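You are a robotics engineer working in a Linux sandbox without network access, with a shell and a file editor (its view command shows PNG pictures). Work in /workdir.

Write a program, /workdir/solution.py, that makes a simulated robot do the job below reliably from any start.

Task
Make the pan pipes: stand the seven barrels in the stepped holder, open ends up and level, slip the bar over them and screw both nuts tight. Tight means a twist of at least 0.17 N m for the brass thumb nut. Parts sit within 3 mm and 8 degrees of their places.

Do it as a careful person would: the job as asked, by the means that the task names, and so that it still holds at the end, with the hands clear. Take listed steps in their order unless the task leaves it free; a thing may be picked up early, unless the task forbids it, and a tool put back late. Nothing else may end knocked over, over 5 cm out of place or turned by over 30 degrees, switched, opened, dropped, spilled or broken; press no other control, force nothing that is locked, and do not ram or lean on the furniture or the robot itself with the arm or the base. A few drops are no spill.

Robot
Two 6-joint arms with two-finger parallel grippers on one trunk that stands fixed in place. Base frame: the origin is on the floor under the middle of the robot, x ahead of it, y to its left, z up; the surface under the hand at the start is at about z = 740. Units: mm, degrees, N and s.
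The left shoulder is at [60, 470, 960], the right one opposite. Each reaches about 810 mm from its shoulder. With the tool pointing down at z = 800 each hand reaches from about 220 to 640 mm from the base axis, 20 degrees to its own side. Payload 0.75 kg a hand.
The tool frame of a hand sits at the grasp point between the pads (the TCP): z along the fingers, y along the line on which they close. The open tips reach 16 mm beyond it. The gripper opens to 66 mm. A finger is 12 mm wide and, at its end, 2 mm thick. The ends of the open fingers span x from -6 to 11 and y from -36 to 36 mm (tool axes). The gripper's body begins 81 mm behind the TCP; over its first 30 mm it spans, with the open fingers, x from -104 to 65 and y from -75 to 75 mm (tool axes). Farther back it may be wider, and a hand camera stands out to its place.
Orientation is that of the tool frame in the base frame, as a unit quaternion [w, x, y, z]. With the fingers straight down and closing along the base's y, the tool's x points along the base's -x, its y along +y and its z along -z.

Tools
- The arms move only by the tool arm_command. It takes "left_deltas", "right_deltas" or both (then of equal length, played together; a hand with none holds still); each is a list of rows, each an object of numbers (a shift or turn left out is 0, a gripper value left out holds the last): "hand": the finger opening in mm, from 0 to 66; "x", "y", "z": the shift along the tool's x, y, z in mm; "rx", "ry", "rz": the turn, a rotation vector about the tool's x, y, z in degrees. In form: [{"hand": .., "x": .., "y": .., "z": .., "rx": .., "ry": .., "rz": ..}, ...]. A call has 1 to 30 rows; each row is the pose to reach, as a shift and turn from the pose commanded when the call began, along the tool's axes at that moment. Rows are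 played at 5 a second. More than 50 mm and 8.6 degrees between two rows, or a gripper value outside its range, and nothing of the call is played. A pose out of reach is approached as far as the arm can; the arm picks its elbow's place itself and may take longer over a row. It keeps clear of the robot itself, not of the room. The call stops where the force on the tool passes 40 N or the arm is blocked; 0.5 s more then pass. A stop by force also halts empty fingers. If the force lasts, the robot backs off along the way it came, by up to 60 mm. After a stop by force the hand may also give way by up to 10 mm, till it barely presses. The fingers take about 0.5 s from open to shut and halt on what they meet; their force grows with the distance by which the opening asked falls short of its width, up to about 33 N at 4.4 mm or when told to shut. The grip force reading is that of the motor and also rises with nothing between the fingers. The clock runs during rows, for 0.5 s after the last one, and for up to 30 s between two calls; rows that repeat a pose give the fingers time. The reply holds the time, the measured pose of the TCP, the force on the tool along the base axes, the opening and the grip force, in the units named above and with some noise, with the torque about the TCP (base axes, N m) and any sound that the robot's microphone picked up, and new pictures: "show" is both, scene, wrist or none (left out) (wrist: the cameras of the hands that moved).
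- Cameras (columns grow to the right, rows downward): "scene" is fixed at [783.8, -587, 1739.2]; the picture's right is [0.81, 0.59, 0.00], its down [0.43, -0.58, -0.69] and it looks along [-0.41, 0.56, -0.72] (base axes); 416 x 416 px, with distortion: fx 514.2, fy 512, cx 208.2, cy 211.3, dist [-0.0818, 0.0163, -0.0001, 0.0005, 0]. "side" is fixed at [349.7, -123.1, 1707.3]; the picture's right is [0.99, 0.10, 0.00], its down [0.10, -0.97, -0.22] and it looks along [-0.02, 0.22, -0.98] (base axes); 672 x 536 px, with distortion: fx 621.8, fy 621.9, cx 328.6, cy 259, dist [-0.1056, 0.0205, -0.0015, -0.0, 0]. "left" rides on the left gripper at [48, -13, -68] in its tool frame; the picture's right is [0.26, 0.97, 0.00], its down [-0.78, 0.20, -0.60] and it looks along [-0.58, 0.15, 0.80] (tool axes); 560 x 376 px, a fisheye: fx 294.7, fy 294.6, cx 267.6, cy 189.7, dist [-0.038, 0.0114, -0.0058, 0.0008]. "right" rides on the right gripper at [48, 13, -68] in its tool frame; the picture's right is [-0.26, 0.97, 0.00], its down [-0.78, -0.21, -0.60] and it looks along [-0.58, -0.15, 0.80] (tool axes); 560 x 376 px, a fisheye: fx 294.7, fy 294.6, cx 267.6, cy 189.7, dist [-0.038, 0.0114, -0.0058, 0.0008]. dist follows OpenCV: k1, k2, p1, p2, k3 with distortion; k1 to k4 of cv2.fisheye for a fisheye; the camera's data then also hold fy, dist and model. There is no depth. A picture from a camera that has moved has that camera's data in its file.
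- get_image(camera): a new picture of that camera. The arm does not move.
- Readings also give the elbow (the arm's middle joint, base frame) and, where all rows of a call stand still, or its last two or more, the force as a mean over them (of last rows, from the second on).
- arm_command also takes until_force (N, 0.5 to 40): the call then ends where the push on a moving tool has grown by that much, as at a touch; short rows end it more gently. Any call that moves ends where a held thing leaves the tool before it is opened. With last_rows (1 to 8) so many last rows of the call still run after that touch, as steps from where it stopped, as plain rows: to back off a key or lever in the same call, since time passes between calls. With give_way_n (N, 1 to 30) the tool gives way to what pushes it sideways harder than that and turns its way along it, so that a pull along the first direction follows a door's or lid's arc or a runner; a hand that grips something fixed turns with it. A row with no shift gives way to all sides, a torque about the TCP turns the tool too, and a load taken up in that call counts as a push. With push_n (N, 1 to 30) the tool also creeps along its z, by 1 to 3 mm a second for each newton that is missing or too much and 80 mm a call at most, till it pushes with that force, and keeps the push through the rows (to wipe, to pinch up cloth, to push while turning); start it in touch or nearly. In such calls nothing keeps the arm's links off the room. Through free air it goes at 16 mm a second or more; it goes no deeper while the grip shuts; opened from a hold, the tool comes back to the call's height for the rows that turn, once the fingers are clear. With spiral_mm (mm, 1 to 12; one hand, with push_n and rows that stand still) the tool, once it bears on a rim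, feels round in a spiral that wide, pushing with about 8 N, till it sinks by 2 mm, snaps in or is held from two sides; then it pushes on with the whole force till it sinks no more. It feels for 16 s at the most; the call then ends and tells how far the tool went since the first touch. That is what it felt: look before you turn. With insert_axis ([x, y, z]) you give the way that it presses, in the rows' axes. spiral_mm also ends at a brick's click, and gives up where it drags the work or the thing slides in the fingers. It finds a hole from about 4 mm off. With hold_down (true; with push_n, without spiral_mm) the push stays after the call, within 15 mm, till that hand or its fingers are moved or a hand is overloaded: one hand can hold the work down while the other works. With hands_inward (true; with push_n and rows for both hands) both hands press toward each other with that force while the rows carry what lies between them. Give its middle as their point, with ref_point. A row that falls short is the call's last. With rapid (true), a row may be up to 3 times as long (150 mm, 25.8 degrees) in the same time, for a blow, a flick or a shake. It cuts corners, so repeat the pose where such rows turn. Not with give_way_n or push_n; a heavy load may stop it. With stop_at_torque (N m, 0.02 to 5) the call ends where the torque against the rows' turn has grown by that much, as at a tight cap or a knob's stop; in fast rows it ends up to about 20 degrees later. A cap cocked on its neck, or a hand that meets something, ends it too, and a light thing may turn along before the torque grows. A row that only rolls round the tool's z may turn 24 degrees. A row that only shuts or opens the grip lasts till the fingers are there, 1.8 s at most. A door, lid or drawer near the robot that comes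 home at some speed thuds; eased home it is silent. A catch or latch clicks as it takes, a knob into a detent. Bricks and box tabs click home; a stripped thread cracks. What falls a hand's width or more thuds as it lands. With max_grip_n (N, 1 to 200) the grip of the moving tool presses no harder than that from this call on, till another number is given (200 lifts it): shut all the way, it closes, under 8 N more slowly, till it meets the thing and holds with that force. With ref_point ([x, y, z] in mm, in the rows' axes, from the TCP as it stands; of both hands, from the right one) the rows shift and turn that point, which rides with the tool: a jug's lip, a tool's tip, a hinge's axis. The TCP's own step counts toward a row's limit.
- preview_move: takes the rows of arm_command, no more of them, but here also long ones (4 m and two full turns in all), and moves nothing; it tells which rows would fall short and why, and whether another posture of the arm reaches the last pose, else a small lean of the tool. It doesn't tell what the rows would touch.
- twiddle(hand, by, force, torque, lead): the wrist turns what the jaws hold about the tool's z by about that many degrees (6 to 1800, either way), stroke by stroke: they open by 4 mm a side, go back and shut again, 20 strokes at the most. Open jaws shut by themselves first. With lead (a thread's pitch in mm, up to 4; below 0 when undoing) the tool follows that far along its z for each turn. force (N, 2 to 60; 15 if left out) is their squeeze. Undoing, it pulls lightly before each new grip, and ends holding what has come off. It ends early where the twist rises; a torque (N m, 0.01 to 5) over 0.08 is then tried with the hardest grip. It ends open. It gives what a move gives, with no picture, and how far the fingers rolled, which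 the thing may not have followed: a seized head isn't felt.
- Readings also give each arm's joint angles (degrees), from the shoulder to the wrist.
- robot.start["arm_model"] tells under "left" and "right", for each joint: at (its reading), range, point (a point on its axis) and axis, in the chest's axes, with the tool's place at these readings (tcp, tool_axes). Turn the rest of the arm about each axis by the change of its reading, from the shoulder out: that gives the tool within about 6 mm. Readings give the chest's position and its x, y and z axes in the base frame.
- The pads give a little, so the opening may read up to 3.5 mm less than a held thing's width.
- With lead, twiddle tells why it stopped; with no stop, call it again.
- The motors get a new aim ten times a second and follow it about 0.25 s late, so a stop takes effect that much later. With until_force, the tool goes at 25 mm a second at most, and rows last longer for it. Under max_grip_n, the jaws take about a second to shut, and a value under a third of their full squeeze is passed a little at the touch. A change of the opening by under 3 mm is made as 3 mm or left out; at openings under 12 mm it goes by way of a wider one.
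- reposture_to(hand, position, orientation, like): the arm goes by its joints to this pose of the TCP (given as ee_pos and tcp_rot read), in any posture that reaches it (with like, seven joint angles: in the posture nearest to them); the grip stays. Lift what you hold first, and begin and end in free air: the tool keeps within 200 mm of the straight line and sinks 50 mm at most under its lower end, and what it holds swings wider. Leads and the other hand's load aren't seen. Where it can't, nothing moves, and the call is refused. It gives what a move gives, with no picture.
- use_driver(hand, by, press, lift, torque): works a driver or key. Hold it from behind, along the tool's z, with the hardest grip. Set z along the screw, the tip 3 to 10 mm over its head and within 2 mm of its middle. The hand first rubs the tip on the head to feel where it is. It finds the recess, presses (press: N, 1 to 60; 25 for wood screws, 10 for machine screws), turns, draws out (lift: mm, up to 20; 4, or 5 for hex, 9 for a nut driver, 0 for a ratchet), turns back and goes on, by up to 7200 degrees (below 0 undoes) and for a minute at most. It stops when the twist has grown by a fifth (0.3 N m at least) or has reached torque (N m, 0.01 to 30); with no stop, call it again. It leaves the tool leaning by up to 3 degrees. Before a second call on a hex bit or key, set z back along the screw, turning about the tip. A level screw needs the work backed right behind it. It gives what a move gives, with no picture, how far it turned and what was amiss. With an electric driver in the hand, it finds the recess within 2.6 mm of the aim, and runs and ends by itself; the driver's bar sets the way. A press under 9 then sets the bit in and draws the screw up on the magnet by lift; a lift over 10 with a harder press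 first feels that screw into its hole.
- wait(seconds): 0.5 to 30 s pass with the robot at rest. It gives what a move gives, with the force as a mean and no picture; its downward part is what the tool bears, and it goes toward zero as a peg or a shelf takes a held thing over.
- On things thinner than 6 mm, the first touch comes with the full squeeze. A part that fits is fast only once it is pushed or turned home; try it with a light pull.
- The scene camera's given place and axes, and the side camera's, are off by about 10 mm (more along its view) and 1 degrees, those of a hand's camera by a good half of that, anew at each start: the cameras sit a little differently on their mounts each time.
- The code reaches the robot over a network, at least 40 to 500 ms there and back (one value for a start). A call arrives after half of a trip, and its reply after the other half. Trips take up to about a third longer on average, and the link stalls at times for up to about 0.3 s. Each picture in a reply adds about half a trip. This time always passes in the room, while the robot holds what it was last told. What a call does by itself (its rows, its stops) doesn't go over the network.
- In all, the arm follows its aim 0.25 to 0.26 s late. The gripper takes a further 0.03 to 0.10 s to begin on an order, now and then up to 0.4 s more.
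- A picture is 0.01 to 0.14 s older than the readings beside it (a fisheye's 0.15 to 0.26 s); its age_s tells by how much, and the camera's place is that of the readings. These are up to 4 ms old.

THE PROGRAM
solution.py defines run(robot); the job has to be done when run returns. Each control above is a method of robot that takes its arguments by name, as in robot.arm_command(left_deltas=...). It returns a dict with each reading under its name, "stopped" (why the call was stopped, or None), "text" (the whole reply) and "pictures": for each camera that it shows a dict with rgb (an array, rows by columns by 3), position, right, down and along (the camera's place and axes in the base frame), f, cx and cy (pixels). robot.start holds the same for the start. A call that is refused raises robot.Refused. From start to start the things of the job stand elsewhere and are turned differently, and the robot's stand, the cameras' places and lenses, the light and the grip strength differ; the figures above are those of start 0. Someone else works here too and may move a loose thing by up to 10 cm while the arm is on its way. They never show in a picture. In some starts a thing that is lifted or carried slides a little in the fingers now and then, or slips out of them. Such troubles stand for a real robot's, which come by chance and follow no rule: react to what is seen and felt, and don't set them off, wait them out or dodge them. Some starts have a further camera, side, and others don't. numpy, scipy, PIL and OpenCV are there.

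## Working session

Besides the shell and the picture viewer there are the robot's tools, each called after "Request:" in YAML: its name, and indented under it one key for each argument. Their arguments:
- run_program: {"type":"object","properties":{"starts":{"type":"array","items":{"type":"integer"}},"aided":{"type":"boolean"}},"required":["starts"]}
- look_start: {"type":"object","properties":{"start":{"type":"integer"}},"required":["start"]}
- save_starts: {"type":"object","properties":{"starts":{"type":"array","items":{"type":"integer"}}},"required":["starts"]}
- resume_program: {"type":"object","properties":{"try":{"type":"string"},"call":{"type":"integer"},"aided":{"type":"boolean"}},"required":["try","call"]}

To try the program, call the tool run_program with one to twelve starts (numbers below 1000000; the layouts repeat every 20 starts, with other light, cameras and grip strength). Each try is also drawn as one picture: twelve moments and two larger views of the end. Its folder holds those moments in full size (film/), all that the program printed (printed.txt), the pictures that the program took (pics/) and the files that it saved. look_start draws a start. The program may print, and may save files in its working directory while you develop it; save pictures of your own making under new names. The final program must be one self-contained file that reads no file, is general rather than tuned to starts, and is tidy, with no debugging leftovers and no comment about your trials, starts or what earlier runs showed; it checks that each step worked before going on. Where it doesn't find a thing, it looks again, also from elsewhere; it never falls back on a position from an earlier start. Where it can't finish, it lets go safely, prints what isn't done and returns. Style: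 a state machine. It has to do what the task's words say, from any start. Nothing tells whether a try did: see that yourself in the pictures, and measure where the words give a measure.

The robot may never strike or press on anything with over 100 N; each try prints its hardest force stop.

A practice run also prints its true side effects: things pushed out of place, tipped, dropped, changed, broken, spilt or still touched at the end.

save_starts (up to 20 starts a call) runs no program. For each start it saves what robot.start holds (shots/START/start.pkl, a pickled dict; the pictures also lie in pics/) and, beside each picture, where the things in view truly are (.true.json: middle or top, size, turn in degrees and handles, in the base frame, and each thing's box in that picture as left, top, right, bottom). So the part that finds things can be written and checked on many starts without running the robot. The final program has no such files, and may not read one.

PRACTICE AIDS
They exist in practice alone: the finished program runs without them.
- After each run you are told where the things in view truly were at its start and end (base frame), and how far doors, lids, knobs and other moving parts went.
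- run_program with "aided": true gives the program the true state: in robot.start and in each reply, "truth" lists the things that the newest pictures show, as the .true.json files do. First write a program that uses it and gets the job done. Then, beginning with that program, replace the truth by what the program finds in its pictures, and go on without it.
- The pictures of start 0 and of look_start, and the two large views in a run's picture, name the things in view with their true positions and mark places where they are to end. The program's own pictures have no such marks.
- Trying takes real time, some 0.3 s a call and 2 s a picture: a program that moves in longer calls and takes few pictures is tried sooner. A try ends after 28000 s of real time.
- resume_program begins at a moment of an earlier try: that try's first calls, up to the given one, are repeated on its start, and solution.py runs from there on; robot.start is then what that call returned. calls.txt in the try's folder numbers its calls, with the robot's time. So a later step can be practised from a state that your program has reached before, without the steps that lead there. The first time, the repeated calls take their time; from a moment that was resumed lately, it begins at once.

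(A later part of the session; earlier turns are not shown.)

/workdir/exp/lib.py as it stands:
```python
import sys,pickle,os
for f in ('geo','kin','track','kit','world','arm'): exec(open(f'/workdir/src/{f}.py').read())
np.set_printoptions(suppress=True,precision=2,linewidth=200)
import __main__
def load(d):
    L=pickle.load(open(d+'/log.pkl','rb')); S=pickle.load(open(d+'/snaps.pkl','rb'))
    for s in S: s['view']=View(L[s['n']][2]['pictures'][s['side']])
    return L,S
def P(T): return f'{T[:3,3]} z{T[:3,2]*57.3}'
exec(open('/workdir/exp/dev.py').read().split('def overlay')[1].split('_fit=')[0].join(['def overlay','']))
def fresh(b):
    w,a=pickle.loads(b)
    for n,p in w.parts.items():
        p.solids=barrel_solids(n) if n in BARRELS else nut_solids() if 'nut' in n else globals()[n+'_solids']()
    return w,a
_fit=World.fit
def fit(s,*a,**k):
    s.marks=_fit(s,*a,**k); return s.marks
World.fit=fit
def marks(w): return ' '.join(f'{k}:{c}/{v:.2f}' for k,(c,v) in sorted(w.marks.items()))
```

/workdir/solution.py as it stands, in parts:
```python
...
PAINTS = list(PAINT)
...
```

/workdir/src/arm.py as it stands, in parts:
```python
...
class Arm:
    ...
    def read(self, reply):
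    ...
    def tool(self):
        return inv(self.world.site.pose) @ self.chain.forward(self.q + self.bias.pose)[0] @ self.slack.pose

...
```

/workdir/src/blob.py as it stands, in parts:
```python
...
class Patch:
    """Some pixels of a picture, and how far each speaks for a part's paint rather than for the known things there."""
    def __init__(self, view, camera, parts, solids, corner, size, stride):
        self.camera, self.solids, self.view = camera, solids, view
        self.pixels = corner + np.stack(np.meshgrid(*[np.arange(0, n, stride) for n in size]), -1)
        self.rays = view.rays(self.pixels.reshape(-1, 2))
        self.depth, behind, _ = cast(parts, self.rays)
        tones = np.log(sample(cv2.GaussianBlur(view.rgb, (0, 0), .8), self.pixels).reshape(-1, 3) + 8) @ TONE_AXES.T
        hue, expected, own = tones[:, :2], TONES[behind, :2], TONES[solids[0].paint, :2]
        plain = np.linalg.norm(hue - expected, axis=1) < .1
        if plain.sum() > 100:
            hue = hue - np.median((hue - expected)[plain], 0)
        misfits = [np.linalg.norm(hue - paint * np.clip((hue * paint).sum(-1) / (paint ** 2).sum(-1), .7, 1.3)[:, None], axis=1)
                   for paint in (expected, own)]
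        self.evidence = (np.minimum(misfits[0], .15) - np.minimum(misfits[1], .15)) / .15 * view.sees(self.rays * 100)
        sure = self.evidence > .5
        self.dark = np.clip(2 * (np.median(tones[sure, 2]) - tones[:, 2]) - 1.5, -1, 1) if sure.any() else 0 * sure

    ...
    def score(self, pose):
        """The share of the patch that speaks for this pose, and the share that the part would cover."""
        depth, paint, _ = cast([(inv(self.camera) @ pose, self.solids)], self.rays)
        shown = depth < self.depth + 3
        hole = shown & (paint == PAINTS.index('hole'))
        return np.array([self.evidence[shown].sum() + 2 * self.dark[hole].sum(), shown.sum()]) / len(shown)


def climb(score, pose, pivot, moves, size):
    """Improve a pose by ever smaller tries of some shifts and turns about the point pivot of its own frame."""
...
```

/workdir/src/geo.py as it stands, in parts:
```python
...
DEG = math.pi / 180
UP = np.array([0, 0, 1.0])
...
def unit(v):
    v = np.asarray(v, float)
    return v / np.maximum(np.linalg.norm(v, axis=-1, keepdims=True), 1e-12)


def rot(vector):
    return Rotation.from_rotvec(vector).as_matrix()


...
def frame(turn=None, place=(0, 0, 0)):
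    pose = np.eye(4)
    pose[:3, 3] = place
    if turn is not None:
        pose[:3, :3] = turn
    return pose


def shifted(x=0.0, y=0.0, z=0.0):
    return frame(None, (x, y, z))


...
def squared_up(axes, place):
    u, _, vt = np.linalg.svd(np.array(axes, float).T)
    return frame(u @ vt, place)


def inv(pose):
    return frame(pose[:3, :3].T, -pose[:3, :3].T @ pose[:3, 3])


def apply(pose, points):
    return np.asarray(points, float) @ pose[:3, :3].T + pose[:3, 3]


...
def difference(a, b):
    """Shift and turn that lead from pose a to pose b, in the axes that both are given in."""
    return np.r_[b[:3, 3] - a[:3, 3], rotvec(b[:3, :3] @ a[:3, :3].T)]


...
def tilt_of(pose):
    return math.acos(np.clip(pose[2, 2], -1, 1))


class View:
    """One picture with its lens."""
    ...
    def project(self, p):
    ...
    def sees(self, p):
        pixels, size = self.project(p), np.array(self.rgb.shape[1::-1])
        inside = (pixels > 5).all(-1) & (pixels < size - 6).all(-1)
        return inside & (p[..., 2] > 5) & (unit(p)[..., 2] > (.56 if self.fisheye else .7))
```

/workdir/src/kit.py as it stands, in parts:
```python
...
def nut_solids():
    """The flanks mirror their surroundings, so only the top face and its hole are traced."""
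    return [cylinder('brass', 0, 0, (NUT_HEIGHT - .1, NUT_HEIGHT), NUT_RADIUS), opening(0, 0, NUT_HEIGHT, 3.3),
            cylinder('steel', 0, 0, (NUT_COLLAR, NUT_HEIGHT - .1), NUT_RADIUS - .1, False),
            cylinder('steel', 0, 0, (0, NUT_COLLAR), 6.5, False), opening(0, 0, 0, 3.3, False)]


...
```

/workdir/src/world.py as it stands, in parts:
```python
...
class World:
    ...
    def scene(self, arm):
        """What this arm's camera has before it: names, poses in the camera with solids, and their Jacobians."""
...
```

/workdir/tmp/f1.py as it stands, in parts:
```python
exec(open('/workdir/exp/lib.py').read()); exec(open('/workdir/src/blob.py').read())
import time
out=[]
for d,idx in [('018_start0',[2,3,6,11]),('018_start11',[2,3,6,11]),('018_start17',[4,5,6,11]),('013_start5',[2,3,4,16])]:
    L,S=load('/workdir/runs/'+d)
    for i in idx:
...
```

View /workdir/v/a.png

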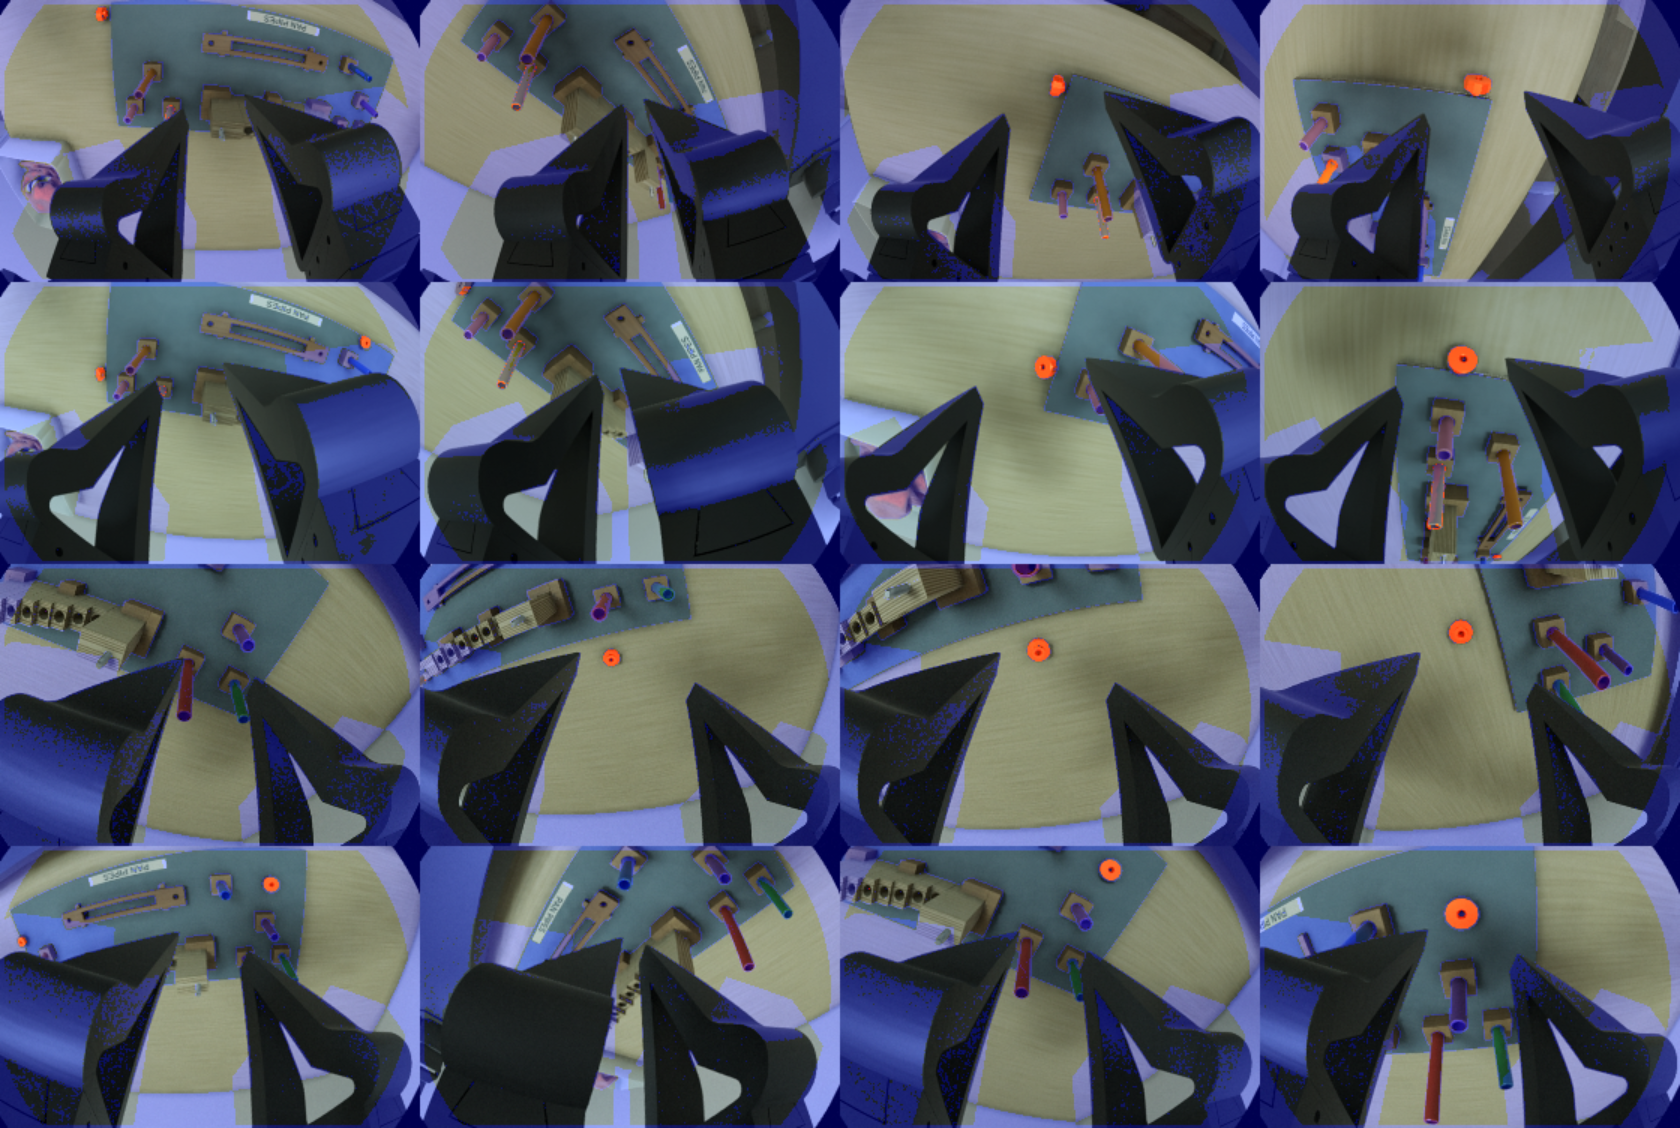

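```bash
cd /workdir && python3 - <<'E'
s=open('src/blob.py').read()
s=s.replace("""        self.evidence = (np.minimum(misfits[0], .15) - np.minimum(misfits[1], .15)) / .15 * view.sees(self.rays * 100)
""","""        usable = view.sees(self.rays * 100) & ~np.isin(behind, [PAINTS.index('steel'), PAINTS.index('finger')])
        self.evidence = (np.minimum(misfits[0], .15) - np.minimum(misfits[1], .15)) / .15 * usable
""")
open('src/blob.py','w').write(s)
E
cat > tmp/f2.py <<'E'
exec(open('/workdir/exp/lib.py').read()); exec(open('/workdir/src/blob.py').read())
import time
def patch(sn,c,R=26):
    w,a=fresh(sn['after']); v=sn['view']; w.parts.pop('nut',None); names,parts,_=w.scene(a); cam=a.tool()@a.mount.pose
    p=apply(inv(cam),c); r=1.15*v.focus[0]*R/np.linalg.norm(p)
    return Patch(v,cam,parts,nut_solids(),v.project(p)-r,(2*r,2*r),r/28)
def standing(axis,centre,mid=8):
    y=unit(np.cross(UP,axis)) if abs(axis[2])<.9999 else np.array([0,1.,0])
    return frame(np.stack([np.cross(y,axis),y,axis],1),centre)@shifted(z=-mid)
AX=[UP,-UP]+[np.array([math.sin(t)*math.cos(a),math.sin(t)*math.sin(a),math.cos(t)]) for t in np.radians([45,90,135]) for a in np.arange(12)*math.pi/6]
rng=np.random.default_rng(0)
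for d,c,pairs in [('018_start0',(-93,-273,13),[(6,7),(7,8),(6,8),(9,10),(9,11),(10,11),(12,13),(12,14),(6,10)]),('018_start11',(55,-270,11),[(6,7),(7,8),(6,8),(9,10),(9,11),(10,11),(12,13),(12,14),(6,10)]),('018_start17',(146,143,7),[(6,7),(7,8),(6,8),(9,10),(9,11),(10,11),(12,13),(12,14),(6,10)]),('013_start5',(-57,200,18),[(16,17),(2,16),(4,17),(2,4)])]:
    L,S=load('/workdir/runs/'+d)
    for pr in pairs:
        t=time.time(); c0=np.array(c)+rng.normal(size=3)*[2,2,2]
        ps=[patch(S[i],c0) for i in pr]
        f=lambda T: sum(p.score(T)[0] for p in ps)
        M=np.diag([1,1,1,.08,.08,.08])
        _,T0=climb(f,standing(UP,c0),(0,0,8),M[:3],4); c0=apply(T0,(0,0,8))
        H=sorted([standing(a,c0) for a in AX],key=f)[-3:]+[standing(UP,c0),standing(-UP,c0)]
        res=sorted([climb(f,T,(0,0,8),M,2) for T in H],key=lambda r:-r[0]); T=res[0][1]; sc=sum(p.score(T) for p in ps)
        other=[r for r in res if r[1][:3,2]@T[:3,2]<.8]
        print(d,pr,f'{time.time()-t:.1f}s err',apply(T,(0,0,7))-c,'tilt %.0f az %.0f'%(tilt_of(T)/DEG,math.atan2(T[1,2],T[0,2])/DEG),'q %.2f'%(sc[0]/sc[1]),'next %.2f tilt %.0f'%(other[0][0]/sc[1],tilt_of(other[0][1])/DEG) if other else '')
E
python3 tmp/f2.py
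```

```text
018_start0 (6, 7) 0.6s err [-0.82  0.23  1.76] tilt 89 az -86 q 0.69 next 0.59 tilt 90
018_start0 (7, 8) 0.4s err [ 0.21 -0.07  0.72] tilt 90 az -90 q 0.70 next 0.63 tilt 92
018_start0 (6, 8) 0.5s err [ 0.62  1.39 -2.37] tilt 92 az -91 q 0.74 next 0.65 tilt 82
018_start0 (9, 10) 0.5s err [ 0.38  0.74 -0.29] tilt 97 az -85 q 0.73 next 0.61 tilt 88
018_start0 (9, 11) 0.7s err [ 0.31  0.56 -0.47] tilt 91 az -88 q 0.74 next 0.63 tilt 81
018_start0 (10, 11) 0.5s err [-0.03  0.41 -0.07] tilt 94 az -86 q 0.72 next 0.65 tilt 85
018_start0 (12, 13) 0.6s err [-0.26  0.08  0.31] tilt 94 az -85 q 0.75 next 0.60 tilt 94
018_start0 (12, 14) 0.4s err [ 0.27  1.17 -2.8 ] tilt 90 az -92 q 0.72 next 0.65 tilt 86
018_start0 (6, 10) 0.6s err [-0.21  0.19  0.05] tilt 92 az -89 q 0.71 next 0.58 tilt 87
018_start11 (6, 7) 0.4s err [-0.29  0.85  2.3 ] tilt 50 az -94 q 0.75 next 0.64 tilt 158
018_start11 (7, 8) 0.6s err [0.   0.33 1.02] tilt 48 az -92 q 0.79 next 0.73 tilt 151
018_start11 (6, 8) 0.4s err [ 1.22  0.68 -1.94] tilt 50 az -101 q 0.83 next 0.82 tilt 152
018_start11 (9, 10) 0.5s err [0.22 0.5  0.92] tilt 50 az -92 q 0.78 next 0.70 tilt 149
018_start11 (9, 11) 0.4s err [ 0.57  0.74 -1.12] tilt 49 az -96 q 0.86 next 0.84 tilt 147
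018_start11 (10, 11) 0.5s err [0.2  0.28 0.33] tilt 46 az -90 q 0.81 next 0.74 tilt 157
018_start11 (12, 13) 0.5s err [ 0.43  0.14 -0.76] tilt 47 az -94 q 0.80 next 0.71 tilt 150
018_start11 (12, 14) 0.5s err [ 0.68 -0.3  -1.61] tilt 35 az -98 q 0.88 next 0.86 tilt 152
018_start11 (6, 10) 0.5s err [-0.4   0.72  0.63] tilt 47 az -92 q 0.76 next 0.67 tilt 157
018_start17 (6, 7) 0.4s err [ 0.42 -0.21 -0.14] tilt 180 az 0 q 0.97 next 0.95 tilt 10
018_start17 (7, 8) 0.3s err [0.39 0.09 0.68] tilt 178 az 90 q 0.95 next 0.94 tilt 8
018_start17 (6, 8) 0.3s err [ 0.63  0.16 -0.02] tilt 180 az 0 q 0.96 next 0.95 tilt 9
018_start17 (9, 10) 0.4s err [ 0.93 -0.34 -1.02] tilt 175 az 0 q 0.98 next 0.96 tilt 7
018_start17 (9, 11) 0.4s err [ 1.09  0.1  -0.24] tilt 175 az 27 q 1.01 next 0.99 tilt 0
018_start17 (10, 11) 0.3s err [ 0.59  0.1  -0.13] tilt 180 az 0 q 0.96 next 0.95 tilt 1
018_start17 (12, 13) 0.4s err [0.47 0.26 0.64] tilt 178 az 0 q 0.98 next 0.98 tilt 6
018_start17 (12, 14) 0.3s err [ 0.82  0.18 -0.13] tilt 178 az 0 q 1.03 next 1.02 tilt 0
018_start17 (6, 10) 0.3s err [ 0.6   0.   -0.62] tilt 180 az 0 q 0.93 next 0.92 tilt 6
013_start5 (16, 17) 0.5s err [ 1.35  0.3  -1.67] tilt 7 az -156 q 0.92 next 0.91 tilt 166
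013_start5 (2, 16) 0.3s err [0.79 0.25 0.65] tilt 171 az 5 q 0.81 next 0.81 tilt 16
013_start5 (4, 17) 0.4s err [-0.41 -0.05  0.38] tilt 2 az 90 q 0.85 next 0.80 tilt 175
013_start5 (2, 4) 0.4s err [-0.11 -0.01  4.12] tilt 171 az 76 q 0.77 next 0.77 tilt 2
```

```bash
cd /workdir && cat > src/kin.py <<'E'
class Chain:
    """Kinematics of one arm in the base frame."""

    def __init__(self, model, chest):
        self.used = [i for i, axis in enumerate(model['axis']) if np.linalg.norm(axis) > .5]
        self.zero = np.radians(model['at'])[self.used]
        self.limits = np.radians(model['range'])[self.used]
        self.axes = unit(np.array(model['axis'])[self.used])
        self.points = np.array(model['point'])[self.used] + chest
        self.tool = squared_up(model['tool_axes'], np.array(model['tcp']) + chest)
        self.shoulder, self.wrist = self.points[1], apply(inv(self.tool), self.points[4])
        upper = self.points[2] - self.shoulder
        self.upper, self.fore = np.linalg.norm(upper), np.linalg.norm(self.points[4] - self.points[2])
        self.crook = math.atan2(upper @ np.cross(self.axes[1], UP), upper[2]) - self.zero[1]

    def forward(self, q):
        """The tool's pose and its Jacobian."""
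        turn, place, axes, points = np.eye(3), np.zeros(3), [], []
        for step, axis, point in zip(rot(self.axes * (q - self.zero)[:, None]), self.axes, self.points):
            axes.append(turn @ axis)
            points.append(turn @ point + place)
            turn = turn @ step
            place = points[-1] - turn @ point
        pose = frame(turn, place) @ self.tool
        return pose, np.vstack([np.cross(axes, pose[:3, 3] - points).T, np.transpose(axes)])

    def backward(self, goals):
        """Joint angles for many tool poses, elbow up, and how far the wrist is from the shoulder in each."""
        way = goals[:, :3, :3] @ self.wrist + goals[:, :3, 3] - self.shoulder
        a, b, c = self.upper, self.fore, np.linalg.norm(way, axis=1)
        swing = np.arctan2(way[:, 1], way[:, 0])
        lift = np.arccos(way[:, 2] / c) - np.arccos(np.clip((a * a + c * c - b * b) / (2 * a * c), -1, 1))
        bend = np.arccos(np.clip((c * c - a * a - b * b) / (2 * a * b), -1, 1))
        m = Rotation.from_euler('ZY', np.c_[swing, lift + bend]).inv().as_matrix() @ goals[:, :3, :3]
        return np.c_[-swing, lift - self.crook, bend + self.crook, -np.arctan2(m[:, 1, 2], m[:, 0, 2]),
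                     np.arccos(np.clip(m[:, 2, 2], -1, 1)), -np.arctan2(m[:, 2, 1], -m[:, 2, 0])], c

    def solve(self, goal):
        q = self.backward(goal[None])[0][0]
        for _ in range(2):
            pose, jacobian = self.forward(q)
            q = q + np.clip(np.linalg.lstsq(jacobian, difference(pose, goal), rcond=None)[0], -.02, .02)
        return q


E
cat > tmp/k.py <<'E'
exec(open('/workdir/exp/lib.py').read())
rng=np.random.default_rng(0)
for s in (0,7,13):
    st=pickle.load(open(f'/workdir/shots/{s}/start.pkl','rb'))
    for k in('left','right'):
        c=Chain(st['arm_model'][k],np.array(st['chest position']))
        Q=np.radians(rng.uniform([-60,-20,35,-100,15,-170],[60,60,130,100,120,170],(50,6))); T=np.array([c.forward(q)[0] for q in Q])
        G,_=c.backward(T); print(s,k,c.upper,c.fore,c.crook/DEG,abs(G-Q).max(0)/DEG,max(abs(c.solve(t)-q).max() for t,q in zip(T,Q))/DEG, st['chest axes'])
st=pickle.load(open('/workdir/shots/0/start.pkl','rb')); print(st['pictures']['scene'].keys())
out=[]
for cam in('side','scene'):
  v=View(st['pictures'][cam]); im=cv2.resize(np.clip((v.rgb[...,::-1]/255)**.6*270,0,255).astype(np.uint8),None,fx=1.5,fy=1.5)
  for x,z,col in((190,833,(0,0,255)),(220,833,(0,255,255)),(225,740,(0,255,0))):
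    for p in v.project(apply(inv(v.given),[(x,y,z) for y in range(-600,600,25)])): cv2.circle(im,tuple((p*1.5).astype(int)),1,col,-1)
  out.append(np.pad(im,((0,804-im.shape[0]),(0,0),(0,0))))
cv2.imwrite('/workdir/v/a.png',np.hstack(out))
E
python3 tmp/k.py
```

```text
0 left 305.8330263395372 300.0883536560524 11.218962297084158 [0.02 0.04 0.08 0.14 0.06 0.18] 7.236779677827569e-10 [[1.0, 0.0004, 0.0], [-0.0004, 1.0, 0.0], [0.0, 0.0, 1.0]]
0 right 305.8418545588553 300.0243656771896 11.217175685582584 [117.1    0.02   0.04 196.25   0.05 330.37] 332.6620623928944 [[1.0, 0.0004, 0.0], [-0.0004, 1.0, 0.0], [0.0, 0.0, 1.0]]
7 left 305.85624074064594 299.98103273373795 11.219015257765959 [0.01 0.02 0.05 0.14 0.05 0.19] 1.4839832032772477e-09 [[1.0, 0.0, 0.0], [0.0, 1.0, 0.0], [0.0, 0.0, 1.0]]
7 right 305.82100974262704 299.98363288686267 11.232645373155558 [111.8    0.01   0.01 199.93   0.06 330.85] 333.14449610289535 [[1.0, 0.0, 0.0], [0.0, 1.0, 0.0], [0.0, 0.0, 1.0]]
13 left 305.8129657159748 300.0089498664998 11.225679532456027 [0.16 0.03 0.05 0.13 0.07 0.19] 2.814498282064518e-09 [[1.0, 0.0, 0.0], [0.0, 1.0, 0.0], [0.0, 0.0, 1.0]]
13 right 305.84241040117377 300.0374809919588 11.230610074929272 [118.82   0.03   0.07 189.35   0.06 336.87] 339.1657732745056 [[1.0, 0.0, 0.0], [0.0, 1.0, 0.0], [0.0, 0.0, 1.0]]
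dict_keys(['position', 'right', 'down', 'along', 'f', 'cx', 'cy', 'fy', 'dist', 'model', 'age_s', 'rgb'])
```

View /workdir/v/a.png

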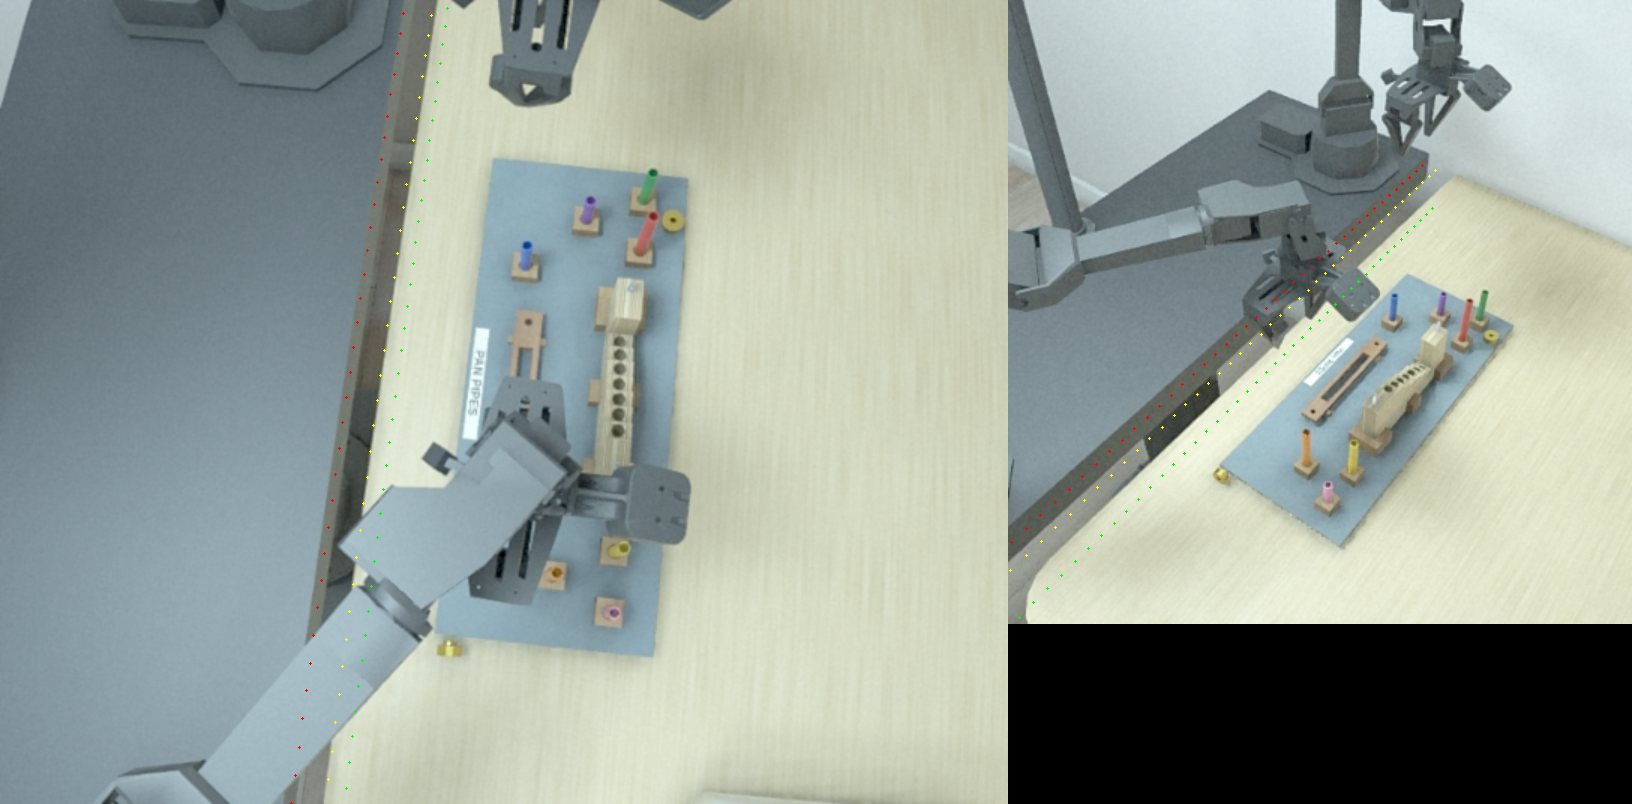

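```bash
cd /workdir && ls -la . src exp tmp && cat mk.sh && cat src/geo.py src/kin.py
```

```text
.:
total 96
drwxr-xr-x 11 agent agent  4096 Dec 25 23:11 .
drwxr-xr-x 22 root  root   4096 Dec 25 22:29 ..
-rw-r--r--  1 agent agent   243 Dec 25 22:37 dump.py
drwxr-xr-x  2 agent agent  4096 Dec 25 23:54 exp
-rwxr-xr-x  1 agent agent   181 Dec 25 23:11 mk.sh
drwxr-xr-x  2 agent agent  4096 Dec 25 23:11 old
drwxr-xr-x  2 agent agent  4096 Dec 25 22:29 pics
drwxr-xr-x 26 agent agent  4096 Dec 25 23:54 runs
drwxr-xr-x 22 agent agent  4096 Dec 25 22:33 shots
-rw-r--r--  1 agent agent 40682 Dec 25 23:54 solution.py
drwxr-xr-x  2 agent agent  4096 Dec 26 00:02 src
drwxr-xr-x  3 agent agent  4096 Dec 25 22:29 start0
drwxr-xr-x  2 agent agent  4096 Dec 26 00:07 tmp
-rw-r--r--  1 agent agent   832 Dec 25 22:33 up.py
drwxr-xr-x  2 agent agent  4096 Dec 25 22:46 v

exp:
total 226356
drwxr-xr-x  2 agent agent      4096 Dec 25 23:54 .
drwxr-xr-x 11 agent agent      4096 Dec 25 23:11 ..
-rw-r--r--  1 agent agent      1195 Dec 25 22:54 a1.py
-rw-r--r--  1 agent agent      1527 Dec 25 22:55 a2.py
-rw-r--r--  1 agent agent      1285 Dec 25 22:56 a3.py
-rw-r--r--  1 agent agent       413 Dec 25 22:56 a4.py
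-rw-r--r--  1 agent agent       840 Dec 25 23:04 a5.py
-rw-r--r--  1 agent agent       925 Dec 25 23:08 a6.py
-rw-r--r--  1 agent agent      1172 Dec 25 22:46 ba0.py
-rw-r--r--  1 agent agent  49359317 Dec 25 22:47 ba1.pkl
-rw-r--r--  1 agent agent      1550 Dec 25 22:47 ba1.py
-rw-r--r--  1 agent agent       853 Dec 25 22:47 balib.py
-rw-r--r--  1 agent agent      1845 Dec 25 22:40 base.py
-rw-r--r--  1 agent agent      2711 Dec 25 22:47 bf.py
-rw-r--r--  1 agent agent      3250 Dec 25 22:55 bf2.py
-rw-r--r--  1 agent agent      2615 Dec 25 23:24 dev.py
-rw-r--r--  1 agent agent      1196 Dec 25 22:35 e1.py
-rw-r--r--  1 agent agent      1639 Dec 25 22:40 e2.py
-rw-r--r--  1 agent agent       827 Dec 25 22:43 e3.py
-rw-r--r--  1 agent agent      1492 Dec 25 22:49 e4.py
-rw-r--r--  1 agent agent      1218 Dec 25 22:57 e5.py
-rw-r--r--  1 agent agent      1100 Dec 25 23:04 e6.py
-rw-r--r--  1 agent agent       662 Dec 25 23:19 e7.py
-rw-r--r--  1 agent agent      2028 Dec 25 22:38 g0.py
-rw-r--r--  1 agent agent       639 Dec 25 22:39 k0.py
-rw-r--r--  1 agent agent       860 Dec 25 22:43 k1.py
-rw-r--r--  1 agent agent       904 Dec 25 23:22 lib.py
-rw-r--r--  1 agent agent      4346 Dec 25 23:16 model.py
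-rw-r--r--  1 agent agent      1340 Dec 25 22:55 mounts.pkl
-rw-r--r--  1 agent agent       410 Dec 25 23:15 replay.py
-rw-r--r--  1 agent agent      1554 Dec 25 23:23 setup.py
-rw-r--r--  1 agent agent      4056 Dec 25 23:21 t1.py
-rw-r--r--  1 agent agent      2021 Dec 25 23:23 t2.py
-rw-r--r--  1 agent agent      4605 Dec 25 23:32 t3.py
-rw-r--r--  1 agent agent      2467 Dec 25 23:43 t4.py
-rw-r--r--  1 agent agent      1921 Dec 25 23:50 t5.py
-rw-r--r--  1 agent agent      1538 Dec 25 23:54 t6.py
-rw-r--r--  1 agent agent       521 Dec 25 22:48 tb.py
-rw-r--r--  1 agent agent  51888055 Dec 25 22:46 views.pkl
-rw-r--r--  1 agent agent 130378875 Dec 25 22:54 views2.pkl

src:
total 56
drwxr-xr-x  2 agent agent  4096 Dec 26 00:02 .
drwxr-xr-x 11 agent agent  4096 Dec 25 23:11 ..
-rw-r--r--  1 agent agent  6185 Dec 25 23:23 arm.py
-rw-r--r--  1 agent agent  3119 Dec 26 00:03 blob.py
-rw-r--r--  1 agent agent  3923 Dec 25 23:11 geo.py
-rw-r--r--  1 agent agent  2502 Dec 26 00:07 kin.py
-rw-r--r--  1 agent agent  4722 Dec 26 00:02 kit.py
-rw-r--r--  1 agent agent 11387 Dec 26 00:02 track.py
-rw-r--r--  1 agent agent  7151 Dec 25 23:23 world.py

tmp:
total 16204
drwxr-xr-x  2 agent agent    4096 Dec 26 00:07 .
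drwxr-xr-x 11 agent agent    4096 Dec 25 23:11 ..
-rw-r--r--  1 agent agent     628 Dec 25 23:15 b1.py
-rw-r--r--  1 agent agent     684 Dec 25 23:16 b2.py
-rw-r--r--  1 agent agent     654 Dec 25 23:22 b3.py
-rw-r--r--  1 agent agent    1749 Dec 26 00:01 cs.py
-rw-r--r--  1 agent agent    1028 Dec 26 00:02 f1.py
-rw-r--r--  1 agent agent    1936 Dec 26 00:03 f2.py
-rw-r--r--  1 agent agent     947 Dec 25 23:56 gp.py
-rw-r--r--  1 agent agent    1117 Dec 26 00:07 k.py
-rw-r--r--  1 agent agent 9899744 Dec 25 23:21 log.pkl
-rw-r--r--  1 agent agent    1206 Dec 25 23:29 n.py
-rw-r--r--  1 agent agent     603 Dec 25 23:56 nv.py
-rw-r--r--  1 agent agent  126268 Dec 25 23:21 o0000_left.jpg
-rw-r--r--  1 agent agent  128453 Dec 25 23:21 o0000_right.jpg
-rw-r--r--  1 agent agent  147733 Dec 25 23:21 o0003_right.jpg
-rw-r--r--  1 agent agent  146188 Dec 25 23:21 o0004_right.jpg
-rw-r--r--  1 agent agent  146597 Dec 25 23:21 o0005_right.jpg
-rw-r--r--  1 agent agent  159529 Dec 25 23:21 o0007_left.jpg
-rw-r--r--  1 agent agent  157278 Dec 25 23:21 o0008_left.jpg
-rw-r--r--  1 agent agent  151134 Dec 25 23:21 o0009_left.jpg
-rw-r--r--  1 agent agent  142705 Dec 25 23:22 o0012_left.jpg
-rw-r--r--  1 agent agent  137215 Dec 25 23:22 o0020_left.jpg
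-rw-r--r--  1 agent agent  142522 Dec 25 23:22 o0022_left.jpg
-rw-r--r--  1 agent agent  165333 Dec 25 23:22 o0024_left.jpg
-rw-r--r--  1 agent agent  163480 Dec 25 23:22 o0025_left.jpg
-rw-r--r--  1 agent agent  163235 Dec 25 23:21 o0029_left.jpg
-rw-r--r--  1 agent agent  163174 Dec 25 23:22 o0044_left.jpg
-rw-r--r--  1 agent agent  165851 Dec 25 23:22 o0046_left.jpg
-rw-r--r--  1 agent agent  146767 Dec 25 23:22 o0049_left.jpg
-rw-r--r--  1 agent agent  143647 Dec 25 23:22 o0055_left.jpg
-rw-r--r--  1 agent agent  146563 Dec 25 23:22 o0057_left.jpg
-rw-r--r--  1 agent agent  160907 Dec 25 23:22 o0059_left.jpg
-rw-r--r--  1 agent agent  157775 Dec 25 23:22 o0060_left.jpg
-rw-r--r--  1 agent agent  158734 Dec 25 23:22 o0079_left.jpg
-rw-r--r--  1 agent agent  163033 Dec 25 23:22 o0081_left.jpg
-rw-r--r--  1 agent agent  142784 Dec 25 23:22 o0084_left.jpg
-rw-r--r--  1 agent agent  135844 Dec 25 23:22 o0094_left.jpg
-rw-r--r--  1 agent agent  150995 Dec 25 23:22 o0096_left.jpg
-rw-r--r--  1 agent agent 2686944 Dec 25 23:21 snaps.pkl
-rw-r--r--  1 agent agent     444 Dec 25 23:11 t0.py
#!/bin/bash
cd /workdir; cat src/geo.py src/kin.py src/track.py src/kit.py src/world.py src/arm.py "$@" > solution.py; python3 -c "import ast;ast.parse(open('solution.py').read())"
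import itertools
import math

import cv2
import numpy as np
from scipy.spatial.transform import Rotation

DEG = math.pi / 180
UP = np.array([0, 0, 1.0])


# ---------------------------------------------------------------- geometry

def unit(v):
    v = np.asarray(v, float)
    return v / np.maximum(np.linalg.norm(v, axis=-1, keepdims=True), 1e-12)


def rot(vector):
    return Rotation.from_rotvec(vector).as_matrix()


def rotvec(matrix):
    return Rotation.from_matrix(matrix).as_rotvec()


def frame(turn=None, place=(0, 0, 0)):
    pose = np.eye(4)
    pose[:3, 3] = place
    if turn is not None:
        pose[:3, :3] = turn
    return pose


def shifted(x=0.0, y=0.0, z=0.0):
    return frame(None, (x, y, z))


def yawed(angle, place=(0, 0, 0)):
    return frame(rot([0, 0, angle]), place)


def squared_up(axes, place):
    u, _, vt = np.linalg.svd(np.array(axes, float).T)
    return frame(u @ vt, place)


def inv(pose):
    return frame(pose[:3, :3].T, -pose[:3, :3].T @ pose[:3, 3])


def apply(pose, points):
    return np.asarray(points, float) @ pose[:3, :3].T + pose[:3, 3]


def twist(step):
    return frame(rot(step[3:]), step[:3])


def adjoint(pose):
    turn = pose[:3, :3]
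    return np.block([[turn, np.cross(pose[:3, 3], turn.T).T], [0 * turn, turn]])


def difference(a, b):
    """Shift and turn that lead from pose a to pose b, in the axes that both are given in."""
    return np.r_[b[:3, 3] - a[:3, 3], rotvec(b[:3, :3] @ a[:3, :3].T)]


def line(a, b, pace, turn=3 * DEG):
    """Evenly spaced poses from a (left out) to b."""
    way = difference(a, b)
    count = max(1, math.ceil(np.linalg.norm(way[:3]) / pace), math.ceil(np.linalg.norm(way[3:]) / turn))
    return [frame(rot(way[3:] * k / count) @ a[:3, :3], a[:3, 3] + way[:3] * k / count) for k in range(1, count + 1)]


def tilt_of(pose):
    return math.acos(np.clip(pose[2, 2], -1, 1))


class View:
    """One picture with its lens."""

    def __init__(self, picture):
        self.rgb = np.asarray(picture['rgb'], np.float32)
        self.focus = np.array([picture['f'], picture.get('fy', picture['f'])])
        self.centre = np.array([picture['cx'], picture['cy']])
        self.k = np.array(picture.get('dist', [0] * 5), float)
        self.fisheye = picture.get('model') == 'fisheye'
        self.given = squared_up([picture['right'], picture['down'], picture['along']], picture['position'])

    def bend(self, s):
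        return 1 + s * (self.k[0] + s * (self.k[1] + s * (self.k[2] + s * self.k[3])))

    def project(self, p):
        if self.fisheye:
            r = np.maximum(np.hypot(p[..., 0], p[..., 1]), 1e-9)
            angle = np.arctan2(r, p[..., 2])
            return p[..., :2] * (angle * self.bend(angle ** 2) / r)[..., None] * self.focus + self.centre
        k, x, y = self.k, p[..., 0] / p[..., 2], p[..., 1] / p[..., 2]
        s = x * x + y * y
        g = 1 + s * (k[0] + s * (k[1] + s * k[4]))
        bent = [x * g + 2 * k[2] * x * y + k[3] * (s + 2 * x * x), y * g + k[2] * (s + 2 * y * y) + 2 * k[3] * x * y]
        return np.stack(bent, -1) * self.focus + self.centre

    def rays(self, pixels):
        q = (np.asarray(pixels, float) - self.centre) / self.focus
        if self.fisheye:
            angle = r = np.maximum(np.linalg.norm(q, axis=-1), 1e-9)
            for _ in range(6):
                angle = r / self.bend(angle ** 2)
            return np.concatenate([q * (np.sin(angle) / r)[..., None], np.cos(angle)[..., None]], -1)
        p = np.concatenate([q, np.ones(q.shape[:-1] + (1,))], -1)
        for _ in range(6):
            p[..., :2] += q - (self.project(p) - self.centre) / self.focus
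        return unit(p)

    def sees(self, p):
        pixels, size = self.project(p), np.array(self.rgb.shape[1::-1])
        inside = (pixels > 5).all(-1) & (pixels < size - 6).all(-1)
        return inside & (p[..., 2] > 5) & (unit(p)[..., 2] > (.56 if self.fisheye else .7))


class Chain:
    """Kinematics of one arm in the base frame."""

    def __init__(self, model, chest):
        self.used = [i for i, axis in enumerate(model['axis']) if np.linalg.norm(axis) > .5]
        self.zero = np.radians(model['at'])[self.used]
        self.limits = np.radians(model['range'])[self.used]
        self.axes = unit(np.array(model['axis'])[self.used])
        self.points = np.array(model['point'])[self.used] + chest
        self.tool = squared_up(model['tool_axes'], np.array(model['tcp']) + chest)
        self.shoulder, self.wrist = self.points[1], apply(inv(self.tool), self.points[4])
        upper = self.points[2] - self.shoulder
        self.upper, self.fore = np.linalg.norm(upper), np.linalg.norm(self.points[4] - self.points[2])
        self.crook = math.atan2(upper @ np.cross(self.axes[1], UP), upper[2]) - self.zero[1]

    def forward(self, q):
        """The tool's pose and its Jacobian."""
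        turn, place, axes, points = np.eye(3), np.zeros(3), [], []
        for step, axis, point in zip(rot(self.axes * (q - self.zero)[:, None]), self.axes, self.points):
            axes.append(turn @ axis)
            points.append(turn @ point + place)
            turn = turn @ step
            place = points[-1] - turn @ point
        pose = frame(turn, place) @ self.tool
        return pose, np.vstack([np.cross(axes, pose[:3, 3] - points).T, np.transpose(axes)])

    def backward(self, goals):
        """Joint angles for many tool poses, elbow up, and how far the wrist is from the shoulder in each."""
        way = goals[:, :3, :3] @ self.wrist + goals[:, :3, 3] - self.shoulder
        a, b, c = self.upper, self.fore, np.linalg.norm(way, axis=1)
        swing = np.arctan2(way[:, 1], way[:, 0])
        lift = np.arccos(way[:, 2] / c) - np.arccos(np.clip((a * a + c * c - b * b) / (2 * a * c), -1, 1))
        bend = np.arccos(np.clip((c * c - a * a - b * b) / (2 * a * b), -1, 1))
        m = Rotation.from_euler('ZY', np.c_[swing, lift + bend]).inv().as_matrix() @ goals[:, :3, :3]
        return np.c_[-swing, lift - self.crook, bend + self.crook, -np.arctan2(m[:, 1, 2], m[:, 0, 2]),
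                     np.arccos(np.clip(m[:, 2, 2], -1, 1)), -np.arctan2(m[:, 2, 1], -m[:, 2, 0])], c

    def solve(self, goal):
        q = self.backward(goal[None])[0][0]
        for _ in range(2):
            pose, jacobian = self.forward(q)
            q = q + np.clip(np.linalg.lstsq(jacobian, difference(pose, goal), rcond=None)[0], -.02, .02)
        return q
```

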